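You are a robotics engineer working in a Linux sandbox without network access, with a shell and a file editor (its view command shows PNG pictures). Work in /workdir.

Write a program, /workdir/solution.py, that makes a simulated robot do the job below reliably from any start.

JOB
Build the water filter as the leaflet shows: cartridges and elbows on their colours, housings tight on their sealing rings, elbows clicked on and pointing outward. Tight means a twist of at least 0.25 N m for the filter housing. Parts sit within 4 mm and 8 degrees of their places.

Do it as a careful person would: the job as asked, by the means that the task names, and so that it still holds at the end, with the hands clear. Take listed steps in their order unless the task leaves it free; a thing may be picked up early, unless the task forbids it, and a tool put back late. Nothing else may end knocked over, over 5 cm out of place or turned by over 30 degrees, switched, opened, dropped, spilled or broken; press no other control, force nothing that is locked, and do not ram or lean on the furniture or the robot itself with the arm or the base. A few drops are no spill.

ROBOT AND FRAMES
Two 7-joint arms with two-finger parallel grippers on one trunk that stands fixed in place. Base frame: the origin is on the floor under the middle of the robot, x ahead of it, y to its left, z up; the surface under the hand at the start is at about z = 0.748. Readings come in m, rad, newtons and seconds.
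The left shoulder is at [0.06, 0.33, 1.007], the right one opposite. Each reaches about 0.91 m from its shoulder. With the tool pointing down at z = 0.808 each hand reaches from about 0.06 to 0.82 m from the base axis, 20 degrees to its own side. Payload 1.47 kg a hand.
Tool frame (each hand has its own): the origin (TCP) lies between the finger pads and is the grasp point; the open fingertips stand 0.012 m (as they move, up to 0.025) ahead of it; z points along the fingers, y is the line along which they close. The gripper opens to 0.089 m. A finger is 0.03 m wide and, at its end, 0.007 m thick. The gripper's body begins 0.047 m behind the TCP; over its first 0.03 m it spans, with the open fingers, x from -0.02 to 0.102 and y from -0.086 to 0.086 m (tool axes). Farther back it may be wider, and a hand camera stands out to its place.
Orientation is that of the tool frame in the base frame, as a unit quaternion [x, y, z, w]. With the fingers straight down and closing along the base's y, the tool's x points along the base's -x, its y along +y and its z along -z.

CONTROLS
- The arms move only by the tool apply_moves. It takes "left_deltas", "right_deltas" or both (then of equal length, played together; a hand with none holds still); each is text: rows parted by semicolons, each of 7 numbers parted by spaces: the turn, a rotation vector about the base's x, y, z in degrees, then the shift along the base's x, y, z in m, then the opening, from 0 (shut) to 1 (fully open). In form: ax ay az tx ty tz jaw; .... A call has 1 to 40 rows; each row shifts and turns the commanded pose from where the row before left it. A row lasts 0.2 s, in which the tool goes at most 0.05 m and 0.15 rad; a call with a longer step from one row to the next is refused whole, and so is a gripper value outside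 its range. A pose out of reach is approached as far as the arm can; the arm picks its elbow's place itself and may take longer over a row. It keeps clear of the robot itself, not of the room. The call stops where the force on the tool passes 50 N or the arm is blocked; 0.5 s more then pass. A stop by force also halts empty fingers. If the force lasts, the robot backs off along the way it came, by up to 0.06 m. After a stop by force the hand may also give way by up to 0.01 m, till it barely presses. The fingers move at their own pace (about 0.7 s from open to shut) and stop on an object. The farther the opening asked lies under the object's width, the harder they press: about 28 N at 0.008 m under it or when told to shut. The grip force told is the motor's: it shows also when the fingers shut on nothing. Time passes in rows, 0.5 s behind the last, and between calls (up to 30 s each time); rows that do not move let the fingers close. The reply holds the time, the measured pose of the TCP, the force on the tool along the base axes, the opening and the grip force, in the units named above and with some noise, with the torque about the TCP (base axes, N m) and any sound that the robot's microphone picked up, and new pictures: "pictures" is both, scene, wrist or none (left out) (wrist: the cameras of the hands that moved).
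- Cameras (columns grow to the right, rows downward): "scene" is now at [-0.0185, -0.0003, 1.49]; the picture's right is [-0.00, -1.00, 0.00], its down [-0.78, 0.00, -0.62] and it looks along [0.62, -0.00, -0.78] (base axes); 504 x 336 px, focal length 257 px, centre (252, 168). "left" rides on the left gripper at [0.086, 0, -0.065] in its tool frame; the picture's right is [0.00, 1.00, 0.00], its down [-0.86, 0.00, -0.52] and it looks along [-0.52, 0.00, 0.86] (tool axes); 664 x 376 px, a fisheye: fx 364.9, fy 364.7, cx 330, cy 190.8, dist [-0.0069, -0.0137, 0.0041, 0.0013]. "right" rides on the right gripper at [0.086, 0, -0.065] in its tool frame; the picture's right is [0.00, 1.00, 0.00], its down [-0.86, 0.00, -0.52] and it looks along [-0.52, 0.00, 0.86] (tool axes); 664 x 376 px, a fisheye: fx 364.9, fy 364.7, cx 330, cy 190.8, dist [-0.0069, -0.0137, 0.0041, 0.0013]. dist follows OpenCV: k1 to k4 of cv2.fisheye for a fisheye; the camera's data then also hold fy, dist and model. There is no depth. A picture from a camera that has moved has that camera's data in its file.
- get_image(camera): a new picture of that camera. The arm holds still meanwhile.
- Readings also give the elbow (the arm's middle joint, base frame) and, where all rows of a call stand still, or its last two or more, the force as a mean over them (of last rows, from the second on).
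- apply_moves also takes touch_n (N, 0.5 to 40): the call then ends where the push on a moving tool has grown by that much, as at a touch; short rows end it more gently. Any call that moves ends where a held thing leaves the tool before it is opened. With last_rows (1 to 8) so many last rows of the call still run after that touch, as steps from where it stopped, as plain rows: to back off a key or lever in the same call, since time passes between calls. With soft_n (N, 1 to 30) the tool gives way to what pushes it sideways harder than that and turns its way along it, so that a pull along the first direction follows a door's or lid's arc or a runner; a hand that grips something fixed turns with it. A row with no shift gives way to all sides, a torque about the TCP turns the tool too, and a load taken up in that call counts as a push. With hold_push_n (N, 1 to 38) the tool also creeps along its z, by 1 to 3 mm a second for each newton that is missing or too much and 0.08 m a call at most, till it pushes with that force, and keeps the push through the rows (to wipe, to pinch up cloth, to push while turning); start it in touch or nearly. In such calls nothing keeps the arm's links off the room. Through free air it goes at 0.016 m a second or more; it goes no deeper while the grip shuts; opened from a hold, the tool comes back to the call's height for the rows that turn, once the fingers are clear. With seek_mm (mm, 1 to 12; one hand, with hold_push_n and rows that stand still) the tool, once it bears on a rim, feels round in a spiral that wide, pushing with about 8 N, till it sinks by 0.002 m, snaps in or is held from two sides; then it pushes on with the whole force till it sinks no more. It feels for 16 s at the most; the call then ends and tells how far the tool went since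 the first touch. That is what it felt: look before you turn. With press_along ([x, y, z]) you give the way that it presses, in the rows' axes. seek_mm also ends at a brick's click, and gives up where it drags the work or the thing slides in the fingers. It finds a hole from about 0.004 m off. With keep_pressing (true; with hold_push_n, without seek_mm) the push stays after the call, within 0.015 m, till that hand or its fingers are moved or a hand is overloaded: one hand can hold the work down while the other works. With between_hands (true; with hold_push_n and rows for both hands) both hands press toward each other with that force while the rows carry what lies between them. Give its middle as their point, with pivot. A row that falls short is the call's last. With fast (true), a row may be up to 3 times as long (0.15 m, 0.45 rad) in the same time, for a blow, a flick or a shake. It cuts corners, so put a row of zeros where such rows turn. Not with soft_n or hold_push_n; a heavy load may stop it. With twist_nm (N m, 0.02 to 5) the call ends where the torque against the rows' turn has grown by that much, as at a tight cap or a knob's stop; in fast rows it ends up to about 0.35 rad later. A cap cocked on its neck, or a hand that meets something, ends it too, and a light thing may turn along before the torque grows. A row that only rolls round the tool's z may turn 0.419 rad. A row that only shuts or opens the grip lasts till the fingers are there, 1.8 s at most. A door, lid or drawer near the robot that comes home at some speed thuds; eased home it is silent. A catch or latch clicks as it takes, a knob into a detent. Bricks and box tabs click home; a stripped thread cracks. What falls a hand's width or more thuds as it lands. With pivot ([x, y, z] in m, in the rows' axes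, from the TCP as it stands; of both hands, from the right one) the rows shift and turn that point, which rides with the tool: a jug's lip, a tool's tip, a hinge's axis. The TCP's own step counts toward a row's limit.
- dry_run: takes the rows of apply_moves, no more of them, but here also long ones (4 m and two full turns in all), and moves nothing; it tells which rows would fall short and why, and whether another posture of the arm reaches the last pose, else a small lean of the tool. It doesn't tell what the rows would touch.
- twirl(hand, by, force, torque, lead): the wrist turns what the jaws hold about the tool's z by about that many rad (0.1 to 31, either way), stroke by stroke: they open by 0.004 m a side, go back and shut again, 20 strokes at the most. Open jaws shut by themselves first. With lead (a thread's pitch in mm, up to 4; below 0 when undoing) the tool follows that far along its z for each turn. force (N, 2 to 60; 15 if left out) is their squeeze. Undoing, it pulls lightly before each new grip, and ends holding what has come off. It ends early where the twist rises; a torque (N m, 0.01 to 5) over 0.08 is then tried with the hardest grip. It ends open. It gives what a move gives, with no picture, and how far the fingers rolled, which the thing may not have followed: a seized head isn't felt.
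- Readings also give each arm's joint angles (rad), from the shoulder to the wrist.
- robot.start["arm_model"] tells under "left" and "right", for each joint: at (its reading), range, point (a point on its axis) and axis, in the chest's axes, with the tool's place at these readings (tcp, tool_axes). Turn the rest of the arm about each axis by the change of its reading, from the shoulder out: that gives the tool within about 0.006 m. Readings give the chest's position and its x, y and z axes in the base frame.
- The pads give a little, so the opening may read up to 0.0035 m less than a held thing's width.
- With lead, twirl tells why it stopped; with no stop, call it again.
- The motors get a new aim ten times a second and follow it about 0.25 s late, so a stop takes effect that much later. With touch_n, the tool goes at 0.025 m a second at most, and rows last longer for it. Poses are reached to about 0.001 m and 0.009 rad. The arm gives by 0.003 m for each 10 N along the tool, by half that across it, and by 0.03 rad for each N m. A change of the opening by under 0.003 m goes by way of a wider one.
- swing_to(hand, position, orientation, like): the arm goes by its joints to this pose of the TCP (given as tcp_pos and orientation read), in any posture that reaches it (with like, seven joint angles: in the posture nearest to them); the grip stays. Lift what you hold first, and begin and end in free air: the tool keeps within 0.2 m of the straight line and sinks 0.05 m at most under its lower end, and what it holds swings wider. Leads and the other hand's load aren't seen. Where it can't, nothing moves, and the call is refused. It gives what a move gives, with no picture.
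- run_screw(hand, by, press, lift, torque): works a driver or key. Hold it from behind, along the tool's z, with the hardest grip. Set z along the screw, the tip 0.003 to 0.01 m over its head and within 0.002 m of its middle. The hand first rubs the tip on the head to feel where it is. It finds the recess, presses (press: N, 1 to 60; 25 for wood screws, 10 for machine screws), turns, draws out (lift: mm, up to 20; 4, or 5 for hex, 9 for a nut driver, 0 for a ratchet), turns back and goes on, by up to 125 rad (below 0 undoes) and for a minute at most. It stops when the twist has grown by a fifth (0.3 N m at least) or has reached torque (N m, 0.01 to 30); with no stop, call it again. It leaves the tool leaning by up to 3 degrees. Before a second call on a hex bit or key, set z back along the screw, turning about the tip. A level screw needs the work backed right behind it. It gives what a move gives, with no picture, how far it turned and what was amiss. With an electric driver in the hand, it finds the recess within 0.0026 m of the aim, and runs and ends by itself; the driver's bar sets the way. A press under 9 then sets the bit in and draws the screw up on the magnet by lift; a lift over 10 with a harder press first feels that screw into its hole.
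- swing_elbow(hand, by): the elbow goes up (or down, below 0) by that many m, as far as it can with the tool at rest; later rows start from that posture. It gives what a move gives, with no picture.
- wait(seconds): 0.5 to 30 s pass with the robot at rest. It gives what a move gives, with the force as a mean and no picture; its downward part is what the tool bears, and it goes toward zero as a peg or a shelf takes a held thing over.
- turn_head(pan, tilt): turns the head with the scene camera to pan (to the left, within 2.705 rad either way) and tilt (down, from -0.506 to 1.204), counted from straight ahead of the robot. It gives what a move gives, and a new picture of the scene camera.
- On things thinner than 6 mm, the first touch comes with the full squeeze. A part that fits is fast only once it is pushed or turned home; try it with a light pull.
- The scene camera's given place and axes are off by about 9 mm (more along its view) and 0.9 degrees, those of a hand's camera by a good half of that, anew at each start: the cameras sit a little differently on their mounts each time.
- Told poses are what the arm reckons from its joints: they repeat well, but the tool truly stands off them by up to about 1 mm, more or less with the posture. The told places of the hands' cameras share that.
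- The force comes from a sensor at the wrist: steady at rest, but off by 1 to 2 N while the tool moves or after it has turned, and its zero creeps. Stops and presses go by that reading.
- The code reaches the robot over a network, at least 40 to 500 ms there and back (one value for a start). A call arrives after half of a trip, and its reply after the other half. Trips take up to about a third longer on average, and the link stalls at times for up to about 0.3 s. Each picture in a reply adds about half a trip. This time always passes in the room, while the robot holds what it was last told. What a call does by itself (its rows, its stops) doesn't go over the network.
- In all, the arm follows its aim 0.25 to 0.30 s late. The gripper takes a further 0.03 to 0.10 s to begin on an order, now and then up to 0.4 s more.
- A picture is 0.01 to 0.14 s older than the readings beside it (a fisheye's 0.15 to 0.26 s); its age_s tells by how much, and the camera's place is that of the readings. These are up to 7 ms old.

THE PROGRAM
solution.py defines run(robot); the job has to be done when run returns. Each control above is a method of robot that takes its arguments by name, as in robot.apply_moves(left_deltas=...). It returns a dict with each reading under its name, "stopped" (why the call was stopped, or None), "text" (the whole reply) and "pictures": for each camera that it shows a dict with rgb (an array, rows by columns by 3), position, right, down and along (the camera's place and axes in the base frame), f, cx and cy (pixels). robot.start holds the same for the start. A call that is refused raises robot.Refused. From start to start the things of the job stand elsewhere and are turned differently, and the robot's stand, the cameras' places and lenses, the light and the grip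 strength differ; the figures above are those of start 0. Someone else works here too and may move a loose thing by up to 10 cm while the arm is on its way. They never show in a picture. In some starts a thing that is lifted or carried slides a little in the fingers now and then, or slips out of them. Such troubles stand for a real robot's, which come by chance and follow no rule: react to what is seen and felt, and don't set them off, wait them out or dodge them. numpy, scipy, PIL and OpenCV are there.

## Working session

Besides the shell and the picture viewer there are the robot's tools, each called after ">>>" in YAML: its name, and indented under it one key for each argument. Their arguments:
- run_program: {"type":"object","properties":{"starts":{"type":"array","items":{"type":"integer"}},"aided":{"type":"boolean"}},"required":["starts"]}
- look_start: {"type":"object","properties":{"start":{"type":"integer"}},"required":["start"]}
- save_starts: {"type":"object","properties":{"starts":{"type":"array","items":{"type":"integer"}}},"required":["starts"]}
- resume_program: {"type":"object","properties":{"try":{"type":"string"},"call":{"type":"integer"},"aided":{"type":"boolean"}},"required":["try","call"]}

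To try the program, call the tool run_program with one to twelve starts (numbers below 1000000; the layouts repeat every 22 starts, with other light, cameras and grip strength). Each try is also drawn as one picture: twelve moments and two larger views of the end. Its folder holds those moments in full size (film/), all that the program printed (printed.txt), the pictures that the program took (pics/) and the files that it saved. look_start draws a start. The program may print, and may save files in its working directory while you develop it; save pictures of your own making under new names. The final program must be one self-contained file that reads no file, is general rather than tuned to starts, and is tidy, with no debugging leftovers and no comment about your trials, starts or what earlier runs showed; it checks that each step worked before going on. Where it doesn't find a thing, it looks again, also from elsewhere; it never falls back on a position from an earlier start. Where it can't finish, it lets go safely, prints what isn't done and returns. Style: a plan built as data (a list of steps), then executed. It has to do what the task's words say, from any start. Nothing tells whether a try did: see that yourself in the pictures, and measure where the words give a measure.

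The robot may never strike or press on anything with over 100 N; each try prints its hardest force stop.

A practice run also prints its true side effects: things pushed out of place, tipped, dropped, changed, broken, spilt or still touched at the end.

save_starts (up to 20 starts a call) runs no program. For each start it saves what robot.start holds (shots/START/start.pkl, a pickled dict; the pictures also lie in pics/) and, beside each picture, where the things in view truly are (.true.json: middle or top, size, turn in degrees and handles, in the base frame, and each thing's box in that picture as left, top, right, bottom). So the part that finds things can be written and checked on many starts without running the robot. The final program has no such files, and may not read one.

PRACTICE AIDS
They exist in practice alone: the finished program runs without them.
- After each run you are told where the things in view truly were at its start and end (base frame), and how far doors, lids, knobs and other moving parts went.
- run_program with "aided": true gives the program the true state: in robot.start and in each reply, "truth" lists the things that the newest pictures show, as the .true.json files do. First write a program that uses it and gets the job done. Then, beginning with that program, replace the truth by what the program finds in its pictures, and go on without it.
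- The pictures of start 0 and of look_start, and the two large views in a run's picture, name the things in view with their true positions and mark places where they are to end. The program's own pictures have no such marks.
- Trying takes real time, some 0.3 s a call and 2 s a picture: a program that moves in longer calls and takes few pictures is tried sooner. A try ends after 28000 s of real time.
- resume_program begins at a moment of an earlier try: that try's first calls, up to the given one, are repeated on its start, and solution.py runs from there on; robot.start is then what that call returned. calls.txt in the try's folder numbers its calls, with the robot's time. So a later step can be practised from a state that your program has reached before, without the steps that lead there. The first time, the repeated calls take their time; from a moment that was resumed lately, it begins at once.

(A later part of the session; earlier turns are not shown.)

```bash
cd /workdir && ls -la . src dev runs | head -120 && cat src/10_geometry.py src/15_dev.py src/20_shapes.py
```

```text
.:
total 72
drwxr-xr-x  8 agent agent  4096 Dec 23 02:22 .
drwxr-xr-x 22 root  root   4096 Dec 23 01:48 ..
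drwxr-xr-x  2 agent agent  4096 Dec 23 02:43 dev
drwxr-xr-x  2 agent agent  4096 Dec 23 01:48 pics
drwxr-xr-x 21 agent agent  4096 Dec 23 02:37 runs
drwxr-xr-x 42 agent agent  4096 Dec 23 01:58 shots
-rw-r--r--  1 agent agent 33214 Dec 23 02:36 solution.py
drwxr-xr-x  2 agent agent  4096 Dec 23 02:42 src
drwxr-xr-x  3 agent agent  4096 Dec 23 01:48 start0

dev:
total 17952
drwxr-xr-x 2 agent agent    4096 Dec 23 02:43 .
drwxr-xr-x 8 agent agent    4096 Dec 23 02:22 ..
-rw-r--r-- 1 agent agent    1450 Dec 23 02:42 S.py
-rw-r--r-- 1 agent agent  781094 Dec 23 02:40 a.png
-rw-r--r-- 1 agent agent 1401852 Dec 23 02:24 b.png
-rw-r--r-- 1 agent agent     241 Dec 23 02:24 build.py
-rw-r--r-- 1 agent agent    2074 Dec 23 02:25 bundle.py
-rw-r--r-- 1 agent agent 4046176 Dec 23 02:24 c.png
-rw-r--r-- 1 agent agent     176 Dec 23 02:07 c0l.npy
-rw-r--r-- 1 agent agent     176 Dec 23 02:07 c0r.npy
-rw-r--r-- 1 agent agent    2941 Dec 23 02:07 cam.py
-rw-r--r-- 1 agent agent 1185860 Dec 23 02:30 cartridge.png
-rw-r--r-- 1 agent agent    2093 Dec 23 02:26 col.py
-rw-r--r-- 1 agent agent     399 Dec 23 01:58 common.py
-rw-r--r-- 1 agent agent     850 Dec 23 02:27 ctx.py
-rw-r--r-- 1 agent agent     598 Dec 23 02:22 data.py
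-rw-r--r-- 1 agent agent 1188022 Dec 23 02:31 elbow.png
-rw-r--r-- 1 agent agent    2149 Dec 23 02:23 epi.pkl
-rw-r--r-- 1 agent agent     347 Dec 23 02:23 fing.py
-rw-r--r-- 1 agent agent    1493 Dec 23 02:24 fing2.py
-rw-r--r-- 1 agent agent    2210 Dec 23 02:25 fitbase.pkl
-rw-r--r-- 1 agent agent    3432 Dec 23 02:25 fitbase.py
-rw-r--r-- 1 agent agent    3535 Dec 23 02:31 fitparts.py
-rw-r--r-- 1 agent agent   23809 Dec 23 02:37 found.pkl
-rw-r--r-- 1 agent agent 1234851 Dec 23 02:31 housing.png
-rw-r--r-- 1 agent agent  809358 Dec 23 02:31 leaflet.png
-rw-r--r-- 1 agent agent    1893 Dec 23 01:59 lib0.py
-rw-r--r-- 1 agent agent    3711 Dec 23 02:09 lib1.py
-rw-r--r-- 1 agent agent 3127414 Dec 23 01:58 m0.png
-rw-r--r-- 1 agent agent 3118872 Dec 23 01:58 m1.png
-rw-r--r-- 1 agent agent    1501 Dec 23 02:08 meas.py
-rw-r--r-- 1 agent agent     872 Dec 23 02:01 mont.py
-rw-r--r-- 1 agent agent    8205 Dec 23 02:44 o.txt
-rw-r--r-- 1 agent agent 1322519 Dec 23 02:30 ring.png
-rw-r--r-- 1 agent agent     797 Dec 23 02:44 t2.py
-rw-r--r-- 1 agent agent     698 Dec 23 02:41 t3.py
-rw-r--r-- 1 agent agent    1443 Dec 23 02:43 t_scene.py
-rw-r--r-- 1 agent agent    2458 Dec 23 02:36 t_search.py
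-rw-r--r-- 1 agent agent     942 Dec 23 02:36 x_probe.py

runs:
total 84
drwxr-xr-x 21 agent agent 4096 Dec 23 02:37 .
drwxr-xr-x  8 agent agent 4096 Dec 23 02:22 ..
drwxr-xr-x  3 agent agent 4096 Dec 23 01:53 002_start1
drwxr-xr-x  4 agent agent 4096 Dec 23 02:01 004_start0
drwxr-xr-x  4 agent agent 4096 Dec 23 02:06 005_start0
drwxr-xr-x  4 agent agent 4096 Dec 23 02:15 006_start0
drwxr-xr-x  4 agent agent 4096 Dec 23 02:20 007_start1
drwxr-xr-x  4 agent agent 4096 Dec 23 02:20 007_start10
drwxr-xr-x  4 agent agent 4096 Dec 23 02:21 007_start11
drwxr-xr-x  4 agent agent 4096 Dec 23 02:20 007_start17
drwxr-xr-x  4 agent agent 4096 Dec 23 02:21 007_start18
drwxr-xr-x  4 agent agent 4096 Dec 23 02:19 007_start19
drwxr-xr-x  4 agent agent 4096 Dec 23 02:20 007_start21
drwxr-xr-x  4 agent agent 4096 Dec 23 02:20 007_start3
drwxr-xr-x  4 agent agent 4096 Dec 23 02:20 007_start4
drwxr-xr-x  4 agent agent 4096 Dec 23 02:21 007_start6
drwxr-xr-x  4 agent agent 4096 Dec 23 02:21 007_start7
drwxr-xr-x  4 agent agent 4096 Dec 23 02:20 007_start9
drwxr-xr-x  4 agent agent 4096 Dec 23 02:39 008_start0
drwxr-xr-x  4 agent agent 4096 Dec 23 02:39 008_start1
drwxr-xr-x  4 agent agent 4096 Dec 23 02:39 008_start3

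src:
total 64
drwxr-xr-x 2 agent agent 4096 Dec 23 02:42 .
drwxr-xr-x 8 agent agent 4096 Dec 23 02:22 ..
-rw-r--r-- 1 agent agent 4931 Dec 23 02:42 10_geometry.py
-rw-r--r-- 1 agent agent  326 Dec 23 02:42 15_dev.py
-rw-r--r-- 1 agent agent 7490 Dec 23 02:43 20_shapes.py
-rw-r--r-- 1 agent agent 9606 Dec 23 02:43 30_vision.py
-rw-r--r-- 1 agent agent 6772 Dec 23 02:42 40_search.py
-rw-r--r-- 1 agent agent 6840 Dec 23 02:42 50_arm.py
-rw-r--r-- 1 agent agent 6679 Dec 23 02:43 60_scene.py
import copy
import functools
import itertools
from dataclasses import dataclass, field

import cv2
import numpy as np
from scipy import ndimage
from scipy.optimize import linear_sum_assignment
from scipy.spatial.transform import Rotation

# ---------------------------------------------------------------------------
# Geometry: a pose is a 4 x 4 matrix, lengths are in m and angles in rad
# ---------------------------------------------------------------------------

X, Y, Z = np.eye(3)
DEG = np.pi / 180


def pose(axes=None, origin=(0, 0, 0)):
    result = np.eye(4)
    if axes is not None:
        result[:3, :3] = axes
    result[:3, 3] = origin
    return result


def shift(offset):
    return pose(origin=offset)


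def turn(vector):
    return pose(cv2.Rodrigues(np.asarray(vector, float))[0])


def turn_about(point, vector):
    return shift(point) @ turn(vector) @ shift(-np.asarray(point))


def nudge(six):
    """The pose given by three shifts and a rotation vector."""
    return shift(six[:3]) @ turn(six[3:])


def inverse(frame):
    return pose(frame[:3, :3].T, -frame[:3, :3].T @ frame[:3, 3])


def carry(frame, points):
    return np.asarray(points) @ frame[:3, :3].T + frame[:3, 3]


def turn_between(start, end):
    return Rotation.from_matrix(end[:3, :3] @ start[:3, :3].T).as_rotvec()


def length(vectors):
    return np.linalg.norm(vectors, axis=-1)


def unit(vectors):
    return vectors / np.maximum(length(vectors), 1e-12)[..., None]


def wrap(angle):
    return (angle + np.pi) % (2 * np.pi) - np.pi


def heading(vector):
    return np.arctan2(vector[1], vector[0])


def levelled(frame, height):
    """The upright pose at that height that heads the way the given one does."""
    return shift((*frame[:2, 3], height)) @ turn(Z * heading(frame[:3, 0]))


def angle_between(first, second):
    return np.arccos(np.clip(unit(first) @ unit(second), -1, 1))


@dataclass
class Solid:
    """A box of three half sizes, or a tube of a middle radius, half wall and half height."""
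    frame: np.ndarray
    half: tuple
    radius: float = None
    rounding: float = 0.0

    @property
    def size(self):
        return length(np.array(self.half)) + (self.radius or 0)

    def distance(self, points):
        local = (points - self.frame[:3, 3]) @ self.frame[:3, :3]
        x, y, z = local[..., 0], local[..., 1], local[..., 2]
        spans = (x, y, z) if self.radius is None else (np.hypot(x, y) - self.radius, z)
        over = np.array([np.abs(span) - half + self.rounding
                         for span, half in zip(spans, self.half)])
        return (np.sqrt((np.maximum(over, 0) ** 2).sum(0)) + np.minimum(over.max(0), 0)
                - self.rounding)

    def in_line(self, eye, points):
        """Whether the rays from the eye through the points meet the box round this solid."""
        start = carry(inverse(self.frame), eye)
        rays = (points - eye) @ self.frame[:3, :3] + 1e-9
        half = self.half if self.radius is None else (*[self.radius + self.half[0]] * 2, self.half[1])
        middle, span = -start / rays, half / np.abs(rays)
        return np.maximum((middle - span).max(-1), 0) < (middle + span).min(-1)

    def moved(self, frame):
        return Solid(frame @ self.frame, self.half, self.radius, self.rounding)


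def box(xs, ys, zs):
    spans = np.array([xs, ys, zs], float)
    return Solid(shift(spans.mean(1)), np.abs(spans[:, 1] - spans[:, 0]) / 2)


def tube(outer, low, high, inner=None, rounding=0.0):
    inner = -outer if inner is None else inner
    return Solid(shift(Z * (low + high) / 2), ((outer - inner) / 2, (high - low) / 2),
                 (outer + inner) / 2, rounding)


def distance_to(solids, points):
    return np.min([solid.distance(points) for solid in solids], axis=0)


# An edge is an array with a row for each of its points: place, direction and girth.
# With a girth, the point stands for one side of the outline of a rod that thick.

def line(start, end, girth=0.0, gap=0.003):
    start, end = np.array(start, float), np.array(end, float)
    count = max(2, int(length(end - start) / gap) + 1)
    return np.column_stack([np.linspace(start, end, count),
                            np.tile(unit(end - start), (count, 1)), np.full(count, girth)])


def circle(radius, height, girth=0.0, gap=0.003):
    angles = np.linspace(0, 2 * np.pi, max(12, int(2 * np.pi * radius / gap)), endpoint=False)
    cos, sin, one = np.cos(angles), np.sin(angles), np.ones(len(angles))
    return np.column_stack([radius * cos, radius * sin, height * one, -sin, cos, 0 * one,
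                            girth * one])


def flanks(radius, low, high, gap=0.003):
    return np.vstack([line(Z * low, Z * high, side * radius, gap) for side in (1, -1)])


def moved_edges(frame, *edges):
    rows = np.vstack(edges)
    return np.column_stack([carry(frame, rows[:, :3]), rows[:, 3:6] @ frame[:3, :3].T,
                            rows[:, 6]])


def log(*items):  # DEV
    text = " ".join(np.array2string(i, precision=4, suppress_small=True, max_line_width=200) if isinstance(i, np.ndarray) else f"{i:.4g}" if isinstance(i, (float, np.floating)) else str(i) for i in items)  # DEV
    print(text, file=None if globals().get("OFFLINE") else open("log.txt", "a"))  # DEV


# ---------------------------------------------------------------------------
# The things of the job: their outlines, bodies and colours
# ---------------------------------------------------------------------------

@dataclass
class Shape:
    edges: np.ndarray
    solids: list


def fingertip(width):
    """How far the fingertips stand ahead of the TCP: the fingers swing on links."""
    return np.sqrt(0.055 ** 2 - (width / 2 - 0.009) ** 2) - 0.030


def finger_solids(width):
    pad, tip = width / 2, fingertip(width)
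    pieces = [(0.016, 0, 0.007, 0.018, 0), (0.016, 0, 0.0115, 0.042, 0.016),
              (0.018, 0.003, 0.021, 0.056, 0.038), (0.018, 0.012, 0.036, 0.07, 0.048)]
    return [box((-half, half), (side * (pad + inner), side * (pad + outer)),
                (tip - back, tip - front))
            for side in (1, -1) for half, inner, outer, back, front in pieces]


def finger_outline(width):
    corner = np.array([0, width / 2, fingertip(width)])
    spans = np.array([[(-11, 0.55, -1.7), (11, 0.55, -1.7)], [(-14.25, 0, -6), (-14.25, 0, -32)],
                      [(15, 2.5, -2.6), (15, 6, -2.6)], [(16, 6.95, -4), (16, 6.95, -14)],
                      [(9.65, 12.7, -19), (9.65, 12.7, -34)]]) / 1000
    return Shape(np.vstack([line(*((corner + span) * (1, side, 1)), gap=gap / 1000)
                            for span, gap in zip(spans, (1, 1, 0.3, 1, 1))
                            for side in (1, -1)]), [])


@dataclass(eq=False)
class Kind:
    """A kind of thing. A part's frame has its origin at the lower end and z along its axis."""
    name: str
    shape: Shape
    core: np.ndarray     # points that show the thing's colour from any side
    rests: list          # the ways it can rest: a pose on a floor at z = 0 and the turns to try
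    radius: float = 0
    height: float = 0
    round: bool = True


def turns(step, start=0, end=360):
    return np.arange(start, end, step) * DEG


def lying(radius, roll=0):
    return shift(Z * radius) @ turn(Y * np.pi / 2) @ turn(Z * roll)


def upside_down(height):
    return shift(Z * height) @ turn(Y * np.pi)


def rectangle(half_x, half_y, gap=0.003, girth=0.0):
    corners = np.array([(1, 1, 0), (1, -1, 0), (-1, -1, 0), (-1, 1, 0)]) * (half_x, half_y, 0)
    sides = zip(corners, np.roll(corners, -1, axis=0))
    return np.vstack([line(start + 0.004 * unit(end - start), end - 0.004 * unit(end - start),
                           -girth, gap) for start, end in sides])


# The base's frame lies in the middle of its top face, with x from the red end to the blue one.
NECKS = {"white": shift((-0.088, 0.0119, 0)), "black": shift((0, 0.0119, 0)),
         "blue": shift((0.088, 0.0119, 0))}
SPIGOTS = {"red": shift((-0.148, -0.0181, 0)) @ turn(Z * np.pi),
           "blue": shift((0.148, -0.0181, 0))}
WHITE_SPOTS = np.array([(x, y, 0) for x in (-0.13, -0.044, 0.044, 0.13) for y in (-0.015, 0.04)])
BASE_HEIGHT, BOARD_HEIGHT, RAIL_HEIGHT = 0.036, 0.012, 0.008


def make_base():
    """The base is picked out by its blue label."""
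    edges = [moved_edges(shift(-Z * 0.002), rectangle(0.1622, 0.0525, 0.008, 0.002))]
    solids = [box((-0.163, 0.163), (-0.053, 0.053), (-BASE_HEIGHT, 0))]
    for colour, neck in NECKS.items():
        edges.append(moved_edges(neck, circle(0.0203, 0.0175), circle(0.0059, 0.0236)))
        solids += [tube(0.0245, 0, 0.017, 0.021).moved(neck), tube(0.0055, 0, 0.023).moved(neck)]
        if colour != "white":
            edges.append(moved_edges(neck @ shift((0, -0.051, 0.0015)), rectangle(0.0368, 0.0075)))
    for spigot in SPIGOTS.values():
        edges.append(moved_edges(spigot, circle(0.011, 0.002)))
        solids.append(tube(0.0055, 0, 0.016).moved(spigot))
    core = np.array([(x, y, 0) for x in (0.058, 0.078, 0.098, 0.118) for y in (-0.034, -0.044)])
    return Kind("base", Shape(np.vstack(edges), solids), core, [(shift(Z * BASE_HEIGHT), turns(4))])


def make_leaflet():
    half, foot, ridge = 0.21, 0.099, np.array([0.049, 0, 0.265])
    edges = [line((-foot, -half, 0), (-foot, half, 0), gap=0.008)]
    edges += [line((-foot, y, 0), ridge + Y * y, gap=0.008) for y in (half, -half)]
    solids = [box((0.03 - foot, foot - 0.02), (0.002 - half, half - 0.002), (0, 0.05))]
    for side in (-1, 1):
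        rise = ridge - X * side * foot
        solids.append(box((-side * 0.001, -side * 0.02), (-half, half), (0, length(rise)))
                      .moved(shift(X * side * foot) @ turn(Y * np.arctan2(rise[0], rise[2]))))
    core = 0.15 * ridge - 0.85 * foot * X + np.outer(np.linspace(-0.2, 0.2, 21), Y)
    return Kind("leaflet", Shape(np.vstack(edges), solids), core, [(pose(), turns(2, -24, 25))])


def torus(radius, height, girth, gap=0.003):
    return np.vstack([circle(radius, height, side * girth, gap) for side in (1, -1)])


def make_elbow():
    spout = shift(Z * 0.0247) @ turn(Y * np.pi / 2)
    edges = [flanks(0.0098, 0.002, 0.029, 0.002), circle(0.0092, 0.0003, gap=0.002),
             circle(0.007, 0.0333, gap=0.002), torus(0.0068, 0.0296, 0.003, 0.0015),
             moved_edges(spout, flanks(0.0068, 0.0105, 0.0155, 0.001),
                         circle(0.0062, 0.0174, gap=0.002), circle(0.0062, 0.0208, gap=0.002))]
    solids = [tube(0.0097, 0, 0.031, rounding=0.001), tube(0.0098, 0.01, 0.0328, rounding=0.003),
              tube(0.0068, 0, 0.016).moved(spout), tube(0.0062, 0, 0.0208).moved(spout)]
    core = np.array([(0, 0, 0.006), (0, 0, 0.016), (0, 0, 0.026), (0.011, 0, 0.025)])
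    rests = [(rest, turns(20)) for rest in (pose(), lying(0.01, 80 * DEG), lying(0.01, -80 * DEG))]
    return Kind("elbow", Shape(np.vstack(edges), solids), core, rests, 0.01, 0.033, round=False)


def make_ring():
    shape = Shape(torus(0.0272, 0.00225, 0.00225), [tube(0.0287, 0.0008, 0.0037, 0.0257)])
    return Kind("ring", shape, circle(0.0272, 0.00225, gap=0.008)[:, :3],
                [(shift(Z * RAIL_HEIGHT), [0]), (pose(), [0])], 0.0295, 0.0045)


def make_cartridge():
    edges = [flanks(0.0175, 0.004, 0.076)]
    edges += [circle(radius, z) for radius in (0.0178, 0.0065) for z in (0.0005, 0.0795)]
    return Kind("cartridge", Shape(np.vstack(edges), [tube(0.0175, 0.0005, 0.0795)]),
                np.outer(np.linspace(0.012, 0.068, 5), Z),
                [(pose(), [0]), (lying(0.018), turns(10, end=180))], 0.018, 0.08)


def make_housing():
    edges = [circle(0.029, 0.0003), circle(0.0256, 0.0003, gap=0.005), circle(0.0296, 0.0142),
             circle(0.0249, 0.0142), flanks(0.0294, 0.002, 0.012), flanks(0.0281, 0.02, 0.07, 0.005),
             circle(0.0288, 0.0746), flanks(0.0294, 0.076, 0.09), torus(0.0214, 0.0906, 0.008),
             circle(0.0251, 0.0993)]
    solids = [tube(0.0292, 0.0003, 0.0142, 0.0253), tube(0.029, 0.0746, 0.091),
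              tube(0.0294, 0.076, 0.0986, rounding=0.008), tube(0.025, 0.09, 0.0993)]
    core = np.vstack([circle(0.016, 0.087, gap=1)[::2, :3], circle(0.026, 0.008, gap=1)[1::3, :3]])
    return Kind("housing", Shape(np.vstack(edges), solids), core,
                [(pose(), [0]), (lying(0.0295), turns(10))], 0.0295, 0.099)


BOARD = Shape(rectangle(0.33, 0.15, 0.008),
              [box((-0.329, 0.329), (-0.149, 0.149), (-BOARD_HEIGHT, 0))]
              + [box((x - 0.0025, x + 0.0025), (-0.129, -0.061), (0, RAIL_HEIGHT))
                 for x in (-0.11, -0.07, -0.02, 0.02, 0.07, 0.11)])
BASE, LEAFLET = make_base(), make_leaflet()
ELBOW, RING, CARTRIDGE, HOUSING = make_elbow(), make_ring(), make_cartridge(), make_housing()
```

```bash
cd /workdir && cat src/30_vision.py src/40_search.py
```

```text
# ---------------------------------------------------------------------------
# Pictures, and fitting the outline of a shape to them
# ---------------------------------------------------------------------------

# Bounds on log(red / blue), on log(green / the other two) and on log(brightness / white).
COLOURS = {"white": ((-0.1, 0.22), (-0.06, 0.065), (-1.25, 9)),
           "pale": ((-0.33, 0.22), (-0.06, 0.06), (-1.4, 9)),
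           "grey": ((-0.25, 0.22), (-0.12, 0.065), (-9, 9)),
           "blue": ((-9, -0.5), (-9, 9), (-9, 9)),
           "red": ((0.45, 9), (-9, -0.18), (-9, 9)),
           "green": ((-0.35, 0.1), (0.06, 9), (-1.4, 9)),
           "wood": ((0.25, 0.9), (-0.08, 0.15), (-9, 9))}
COLOUR_BLUR = (0.12, 0.04, 0.5)
SLANTS = 8


@dataclass
class Camera:
    """What is learnt about a hand's camera: how it sits on its mount and how it shows white."""
    mount: np.ndarray = field(default_factory=pose)
    white: np.ndarray = field(default_factory=lambda: np.full(3, 170.0))


class View:
    """A picture of a hand's fisheye camera."""

    def __init__(self, picture, tool, width, camera):
        left, _, right = np.linalg.svd(
            np.column_stack([picture["right"], picture["down"], picture["along"]]))
        self.told = pose(left @ right, picture["position"])
        self.focal = np.array([picture["f"], picture["fy"]])
        self.centre = np.array([picture["cx"], picture["cy"]])
        self.lens = np.r_[picture["dist"][::-1], 1]
        self.image = cv2.GaussianBlur(np.asarray(picture["rgb"], np.float32), (0, 0), 0.8)
        self.tool, self.width = tool, width
        self.set_camera(camera)

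    def set_camera(self, camera):
        self.frame, self.white = self.told @ camera.mount, camera.white
        self.eye = self.frame[:3, 3]
        self.open = np.zeros(self.image.shape[:2], np.float32)
        self.open[4:-4, 4:-4] = 1
        for solid in finger_solids(self.width):
            corners = np.array(list(itertools.product((-1, 1), repeat=3))) * (solid.half + 0.0008)
            pixels = self.project(carry(self.tool @ solid.frame, corners))
            cv2.fillConvexPoly(self.open, cv2.convexHull(pixels.round().astype(np.int32)), 0)

    def pixels(self, points):
        """Where points, given in the camera's frame, show in the picture."""
        across = np.maximum(np.hypot(points[..., 0], points[..., 1]), 1e-9)
        angle = np.arctan2(across, points[..., 2])
        scale = angle * np.polyval(self.lens, angle ** 2) / across
        return points[..., :2] * scale[..., None] * self.focal + self.centre

    def project(self, points):
        return self.pixels(carry(inverse(self.frame), points))

    def shows(self, points, hiders=()):
        shown = sample(self.open, self.project(points)) > 0.9
        return shown & ~hidden(points, self.eye, hiders)

    def likeness(self, colour, pixels):
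        """From 0 to 1, how well the picture has that colour at the pixels."""
        if colour == "dark line":
            grey = np.log(self.image.mean(2) + 4)
            dip = cv2.morphologyEx(grey, cv2.MORPH_BLACKHAT, np.ones((21, 21)))
            return np.clip(sample(dip, pixels) / 0.3 - 0.7, 0, 1)
        red, green, blue = np.moveaxis(np.log(sample(self.image, pixels) / self.white + 0.02), -1, 0)
        traits = (red - blue, green - (red + blue) / 2, (red + green + blue) / 3)
        return np.prod([np.clip(np.minimum(trait - low, high - trait) / blur + 0.5, 0, 1)
                        for trait, (low, high), blur in zip(traits, COLOURS[colour], COLOUR_BLUR)],
                       axis=0)

    def edges_near(self):
        """For each slant of an edge, a map from 0 to 1 of whether one lies near a pixel."""
        right, down = (cv2.Sobel(self.image, -1, dx, 1 - dx, scale=1 / 8) for dx in (1, 0))
        slopes = [length(right * np.cos(angle) + down * np.sin(angle)).astype(np.float32)
                  for angle in np.arange(SLANTS) * np.pi / SLANTS]
        scale = np.sqrt(self.image.mean(2) + 20)
        maps = [np.clip((slope - slopes[k - SLANTS // 2]) / scale / 0.4 - 0.25, 0, 1) * self.open
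                for k, slope in enumerate(slopes)]
        return np.array([cv2.GaussianBlur(cv2.dilate(m, np.ones((4, 4))), (0, 0), 1.5) for m in maps])


def sample(image, pixels):
    rows = pixels.astype(np.float32).reshape(-1, pixels.shape[-2], 2)
    values = cv2.remap(image, rows, None, cv2.INTER_LINEAR, borderMode=cv2.BORDER_REPLICATE)
    return values.reshape(pixels.shape[:-1] + image.shape[2:])


RAY_STEPS = np.r_[0.001, np.arange(0.002, 0.03, 0.002), np.arange(0.03, 0.15, 0.008)]


def hidden(points, eye, solids):
    """Which of the points have a solid between them and the eye."""
    result = np.zeros(len(points), bool)
    toward = unit(eye - points)
    for solid in solids:
        offset = solid.frame[:3, 3] - points
        near = ~result & (length(np.cross(offset, toward)) < solid.size)
        if near.any():
            steps = np.minimum(RAY_STEPS, length(eye - points[near])[:, None])
            rays = points[near, None] + toward[near, None] * steps[..., None]
            result[near] = (solid.distance(rays) < -0.0004).any(1)
    return result


@dataclass
class Sight:
    """A shape as one view should show it; place(x) is its pose in the camera's frame."""
    view: View
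    shape: object
    place: object
    hiders: tuple = ()
    masked: bool = True

    def outline(self, x):
        """The visible edge points in the shape's frame, with their pixels and normals."""
        frame = self.place(x)
        eye = inverse(frame)[:3, 3]
        places, directions, girths = np.hsplit(self.shape.edges, [3, 6])
        toward = eye - places
        toward -= directions * (toward * directions).sum(1, keepdims=True)
        sine = np.minimum(np.abs(girths) / (length(toward)[:, None] + 1e-9), 1)
        points = (places + girths * np.sqrt(1 - sine ** 2) * np.cross(directions, unit(toward))
                  + np.abs(girths) * sine * unit(toward))
        pixels = self.view.pixels(carry(frame, points))
        keep = (sine[:, 0] < 0.9) & (pixels > 4).all(1)
        keep &= (pixels < np.array(self.view.open.shape[::-1]) - 5).all(1)
        if self.masked:
            keep &= sample(self.view.open, pixels) > 0.9
        keep[keep] = ~hidden(points[keep], eye, self.shape.solids)
        keep[keep] = ~hidden(carry(self.view.frame @ frame, points[keep]), self.view.eye,
                             self.hiders)
        points, pixels = points[keep], pixels[keep]
        along = unit(self.view.pixels(carry(frame, points + 1e-4 * directions[keep])) - pixels)
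        self.kept = keep  # DEV
        return points, pixels, along[:, ::-1] * (1, -1)

    def match(self, x, reach):
        """Look for an edge of the picture within reach pixels of each outline point."""
        self.points, self.pixels, self.normals = self.outline(x)
        self.offsets = self.weights = np.zeros(len(self.points))
        if len(self.points) == 0:
            return
        steps = np.arange(-reach - 1.5, reach + 1.6, 0.5)
        centres = self.pixels[:, None] + self.normals[:, None] * steps[:, None]
        aside = 1.5 * self.normals[:, None, ::-1] * (1, -1)
        left, middle, right = (sample(self.view.image, centres + k * aside) for k in (-1, 0, 1))
        profile = (left + middle + right) / 3
        across = length(profile[:, 2:] - profile[:, :-2])
        along = length(right - left)[:, 1:-1] / 3
        strength = np.maximum(across - along, 0) / np.sqrt(profile[:, 1:-1].mean(2) + 20)
        peaks = (across[:, 1:-1] >= across[:, 2:]) & (across[:, 1:-1] > across[:, :-2])
        merit = peaks * np.sqrt(strength[:, 1:-1]) * np.exp(-(steps[2:-2] / reach) ** 2)
        rows, best = np.arange(len(merit)), merit.argmax(1)
        before, top, after = (across[rows, best + k] for k in range(3))
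        fraction = (before - after) / np.minimum(before - 2 * top + after, -1e-6) / 2
        self.offsets = steps[best + 2] + 0.5 * np.clip(fraction, -1, 1)
        self.weights = np.clip(strength[rows, best + 1] / 0.4 - 0.25, 0, 1) * peaks[rows, best]

    def misses(self, x):
        moved = self.view.pixels(carry(self.place(x), self.points)) - self.pixels
        return (moved * self.normals).sum(1) - self.offsets


def align(sights, spread, reaches=(8, 5, 3, 2), start=None):
    """Find the x, expected within spread of zero, that lays the outlines on the pictures.

    Returns x and the share of the outline that has an edge of the picture under it."""
    spread = np.array(spread, float)
    x = np.zeros(len(spread)) if start is None else np.array(start, float)

    def misses(at):
        return np.concatenate([sight.misses(at) for sight in sights])

    for reach in reaches:
        for sight in sights:
            sight.match(x, reach)
        weights = np.concatenate([sight.weights for sight in sights])
        if len(weights) < 8:
            return x, 0.0
        miss = misses(x)
        slopes = np.column_stack([(misses(x + 1e-3 * step) - miss) / 1e-3
                                  for step in np.diag(spread)])
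        change = np.zeros(len(x))
        for tolerance in reach * np.array([1, 0.6, 0.4, 0.3, 0.25]):
            left = miss + slopes @ change
            trust = weights / (1 + (left / tolerance) ** 2)
            change = -np.linalg.solve((slopes.T * trust) @ slopes + np.eye(len(x)),
                                      slopes.T @ (trust * miss) + x / spread)
        x = x + change * spread
    return x, float(np.mean(weights * np.exp(-(misses(x) / 1.3) ** 2)))


# ---------------------------------------------------------------------------
# Finding things in the pictures
# ---------------------------------------------------------------------------

CELL = 0.004


def grid(xs, ys, step=CELL):
    x, y = np.meshgrid(np.arange(xs[0], xs[1] + 1e-9, step), np.arange(ys[0], ys[1] + 1e-9, step),
                       indexing="ij")
    return np.stack([x, y, 0 * x], axis=-1)


def colour_share(colour, views, points, hiders=()):
    """How well the views that show the points agree that they have the colour."""
    total, count = 0, 1e-6
    for view in views:
        pixels = view.project(points)
        shown = view.shows(points, hiders) if hiders else sample(view.open, pixels) > 0.9
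        total, count = total + shown * view.likeness(colour, pixels), count + shown
    return total / count


def unexplained(colour, views, points, known):
    """Like colour_share, but a view has no say where a known solid may give it that colour."""
    total, count = 0, 0.2
    for view in views:
        pixels = view.project(points)
        shown = sample(view.open, pixels) > 0.9
        likeness = shown * view.likeness(colour, pixels)
        for solid in known:
            asked = shown & (likeness > 0.1)
            shown[asked] = ~solid.in_line(view.eye, points[asked])
        total, count = total + shown * likeness, count + shown
    return total / count


def shade_of(views, points, hiders):
    """The logarithm of how bright the points look, compared with white."""
    near = nearest_views(views, points[-1], hiders) or views
    return np.log(np.quantile([sample(view.image, view.project(points)) / view.white
                               for view in near], 0.7))


def patch(colour, views, points):
    """The corners of the rectangle round the largest patch of a colour on a level grid."""
    labels, _ = ndimage.label(ndimage.binary_opening(colour_share(colour, views, points) > 0.5,
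                                                     iterations=2))
    if not labels.any():
        return None
    largest = points[labels == np.bincount(labels[labels > 0]).argmax()]
    corners = cv2.boxPoints(cv2.minAreaRect(largest[:, :2].astype(np.float32)))
    return np.column_stack([corners, largest[:4, 2]])


def slab(corners, thickness):
    """The solid under a level rectangle; its x lies along the longer side."""
    short, long = sorted(np.diff(corners[:3], axis=0), key=length)
    frame = shift(corners.mean(0) - Z * thickness / 2) @ turn(Z * heading(long))
    return Solid(frame, np.array([length(long), length(short), thickness]) / 2)


def blobs(strength, core, count):
    """The cells of a map where a thing with these core points, turned any way, may be."""
    radii = length(core[:, :2] - core[:, :2].mean(0)) / CELL
    size = int(radii.max()) + 3
    distances = np.hypot(*np.mgrid[-size:size + 1, -size:size + 1])
    bands = [np.exp(-(distances - radius) ** 2 / 2) for radius in radii]
    response = cv2.filter2D(strength, -1, np.mean([band / band.sum() for band in bands], axis=0),
                            borderType=cv2.BORDER_CONSTANT)
    response -= 0.9 * cv2.GaussianBlur(response, (0, 0), size + 5)
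    peaks = (response == ndimage.maximum_filter(response, size + 3)) & (response > 0.04)
    return [tuple(cell) for cell in np.argwhere(peaks)[np.argsort(-response[peaks])[:count]]]


def best_shift(kind, colour, frame, views, shifts, hiders):
    """The rating and pose of the shift that has the right colour and the most edges near."""
    share = colour_share(colour, views, carry(frame, kind.core) + shifts[:, None]).mean(1)
    likely = share >= 0.7 * share.max()
    shape, shifts = kind.shape, shifts[likely]
    total, count = np.zeros(len(shifts)), 15
    for view in views:
        seen = inverse(view.frame) @ frame
        points, _, normals = Sight(view, shape, lambda _: seen, hiders).outline(None)
        every = len(shape.edges) // 70 + 1
        slants = np.round(heading(normals[::every].T) / np.pi * SLANTS).astype(int) % SLANTS
        pixels = view.project(carry(frame, points[::every]) + shifts[:, None]).round().astype(int)
        pixels = np.clip(pixels, 0, np.array(view.open.shape[::-1]) - 1)
        total += view.edges_near[slants, pixels[..., 1], pixels[..., 0]].sum(1)
        count += len(slants)
    total *= np.sqrt(share[likely])
    return total.max() / count, shift(shifts[total.argmax()]) @ frame


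def refine(shape, frame, views, spread, hiders=(), reaches=(6, 4, 3, 2)):
    """Fit a pose to the views; spread is its doubt along and about the room's axes."""
    middle = shift(carry(frame, shape.edges[:, :3].mean(0)))

    def placed(x):
        return middle @ nudge(x) @ inverse(middle) @ frame

    x, score = align([Sight(view, shape, lambda x, view=view: inverse(view.frame) @ placed(x), hiders)
                      for view in views], spread, reaches)
    return score, placed(x)


RESTING = (0.01, 0.01, 0.001, 0.015, 0.015, 0.3)


def rate(kind, colour, frame, views, hiders, spread=RESTING):
    """Refine a pose, and rate it from 0 to 1 by outline and colour."""
    score, frame = refine(kind.shape, frame, views, spread, hiders)
    share = colour_share(colour, views, carry(frame, kind.core), hiders)
    return score * min(1, 0.2 + np.quantile(share, 0.5) * 1.2), frame


def search(kind, colour, views, floor, hiders=(), count=6):
    """Rated poses, best first, of a thing resting somewhere on a grid of floor points."""
    reach = 0.01 + 0.3 * length(kind.shape.edges[:, :3] - kind.core.mean(0)).max()
    shifts = grid((-reach, reach), (-reach, reach)).reshape(-1, 3)
    guesses = []
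    for rest, angles in kind.rests:
        core = carry(rest, kind.core)
        centre = core.mean(0)
        points = floor + Z * np.quantile(core[:, 2], 0.75)
        strength = unexplained(colour, views, points, hiders) ** 2 * (floor[..., 2] > 0)
        for cell in blobs(strength, core, count):
            near = nearest_views(views, points[cell], hiders)
            frames = [shift(floor[cell]) @ turn(Z * angle) @ shift(centre * (-1, -1, 0)) @ rest
                      for angle in angles]
            tried = [best_shift(kind, colour, frame, near[:2], shifts, hiders)
                     for frame in frames if near]
            guesses += [(*guess, near) for guess in best_first(tried)[:2]]
    return best_first(rate(kind, colour, frame, near, hiders)
                      for _, frame, near in best_first(guesses)[:2 * count])


def nearest_views(views, point, hiders, count=3):
    showing = [view for view in views if view.shows(point[None], hiders)[0]]
    return sorted(showing, key=lambda view: length(view.eye - point))[:count]


def best_first(rated):
    return sorted(rated, key=lambda item: -item[0])
```

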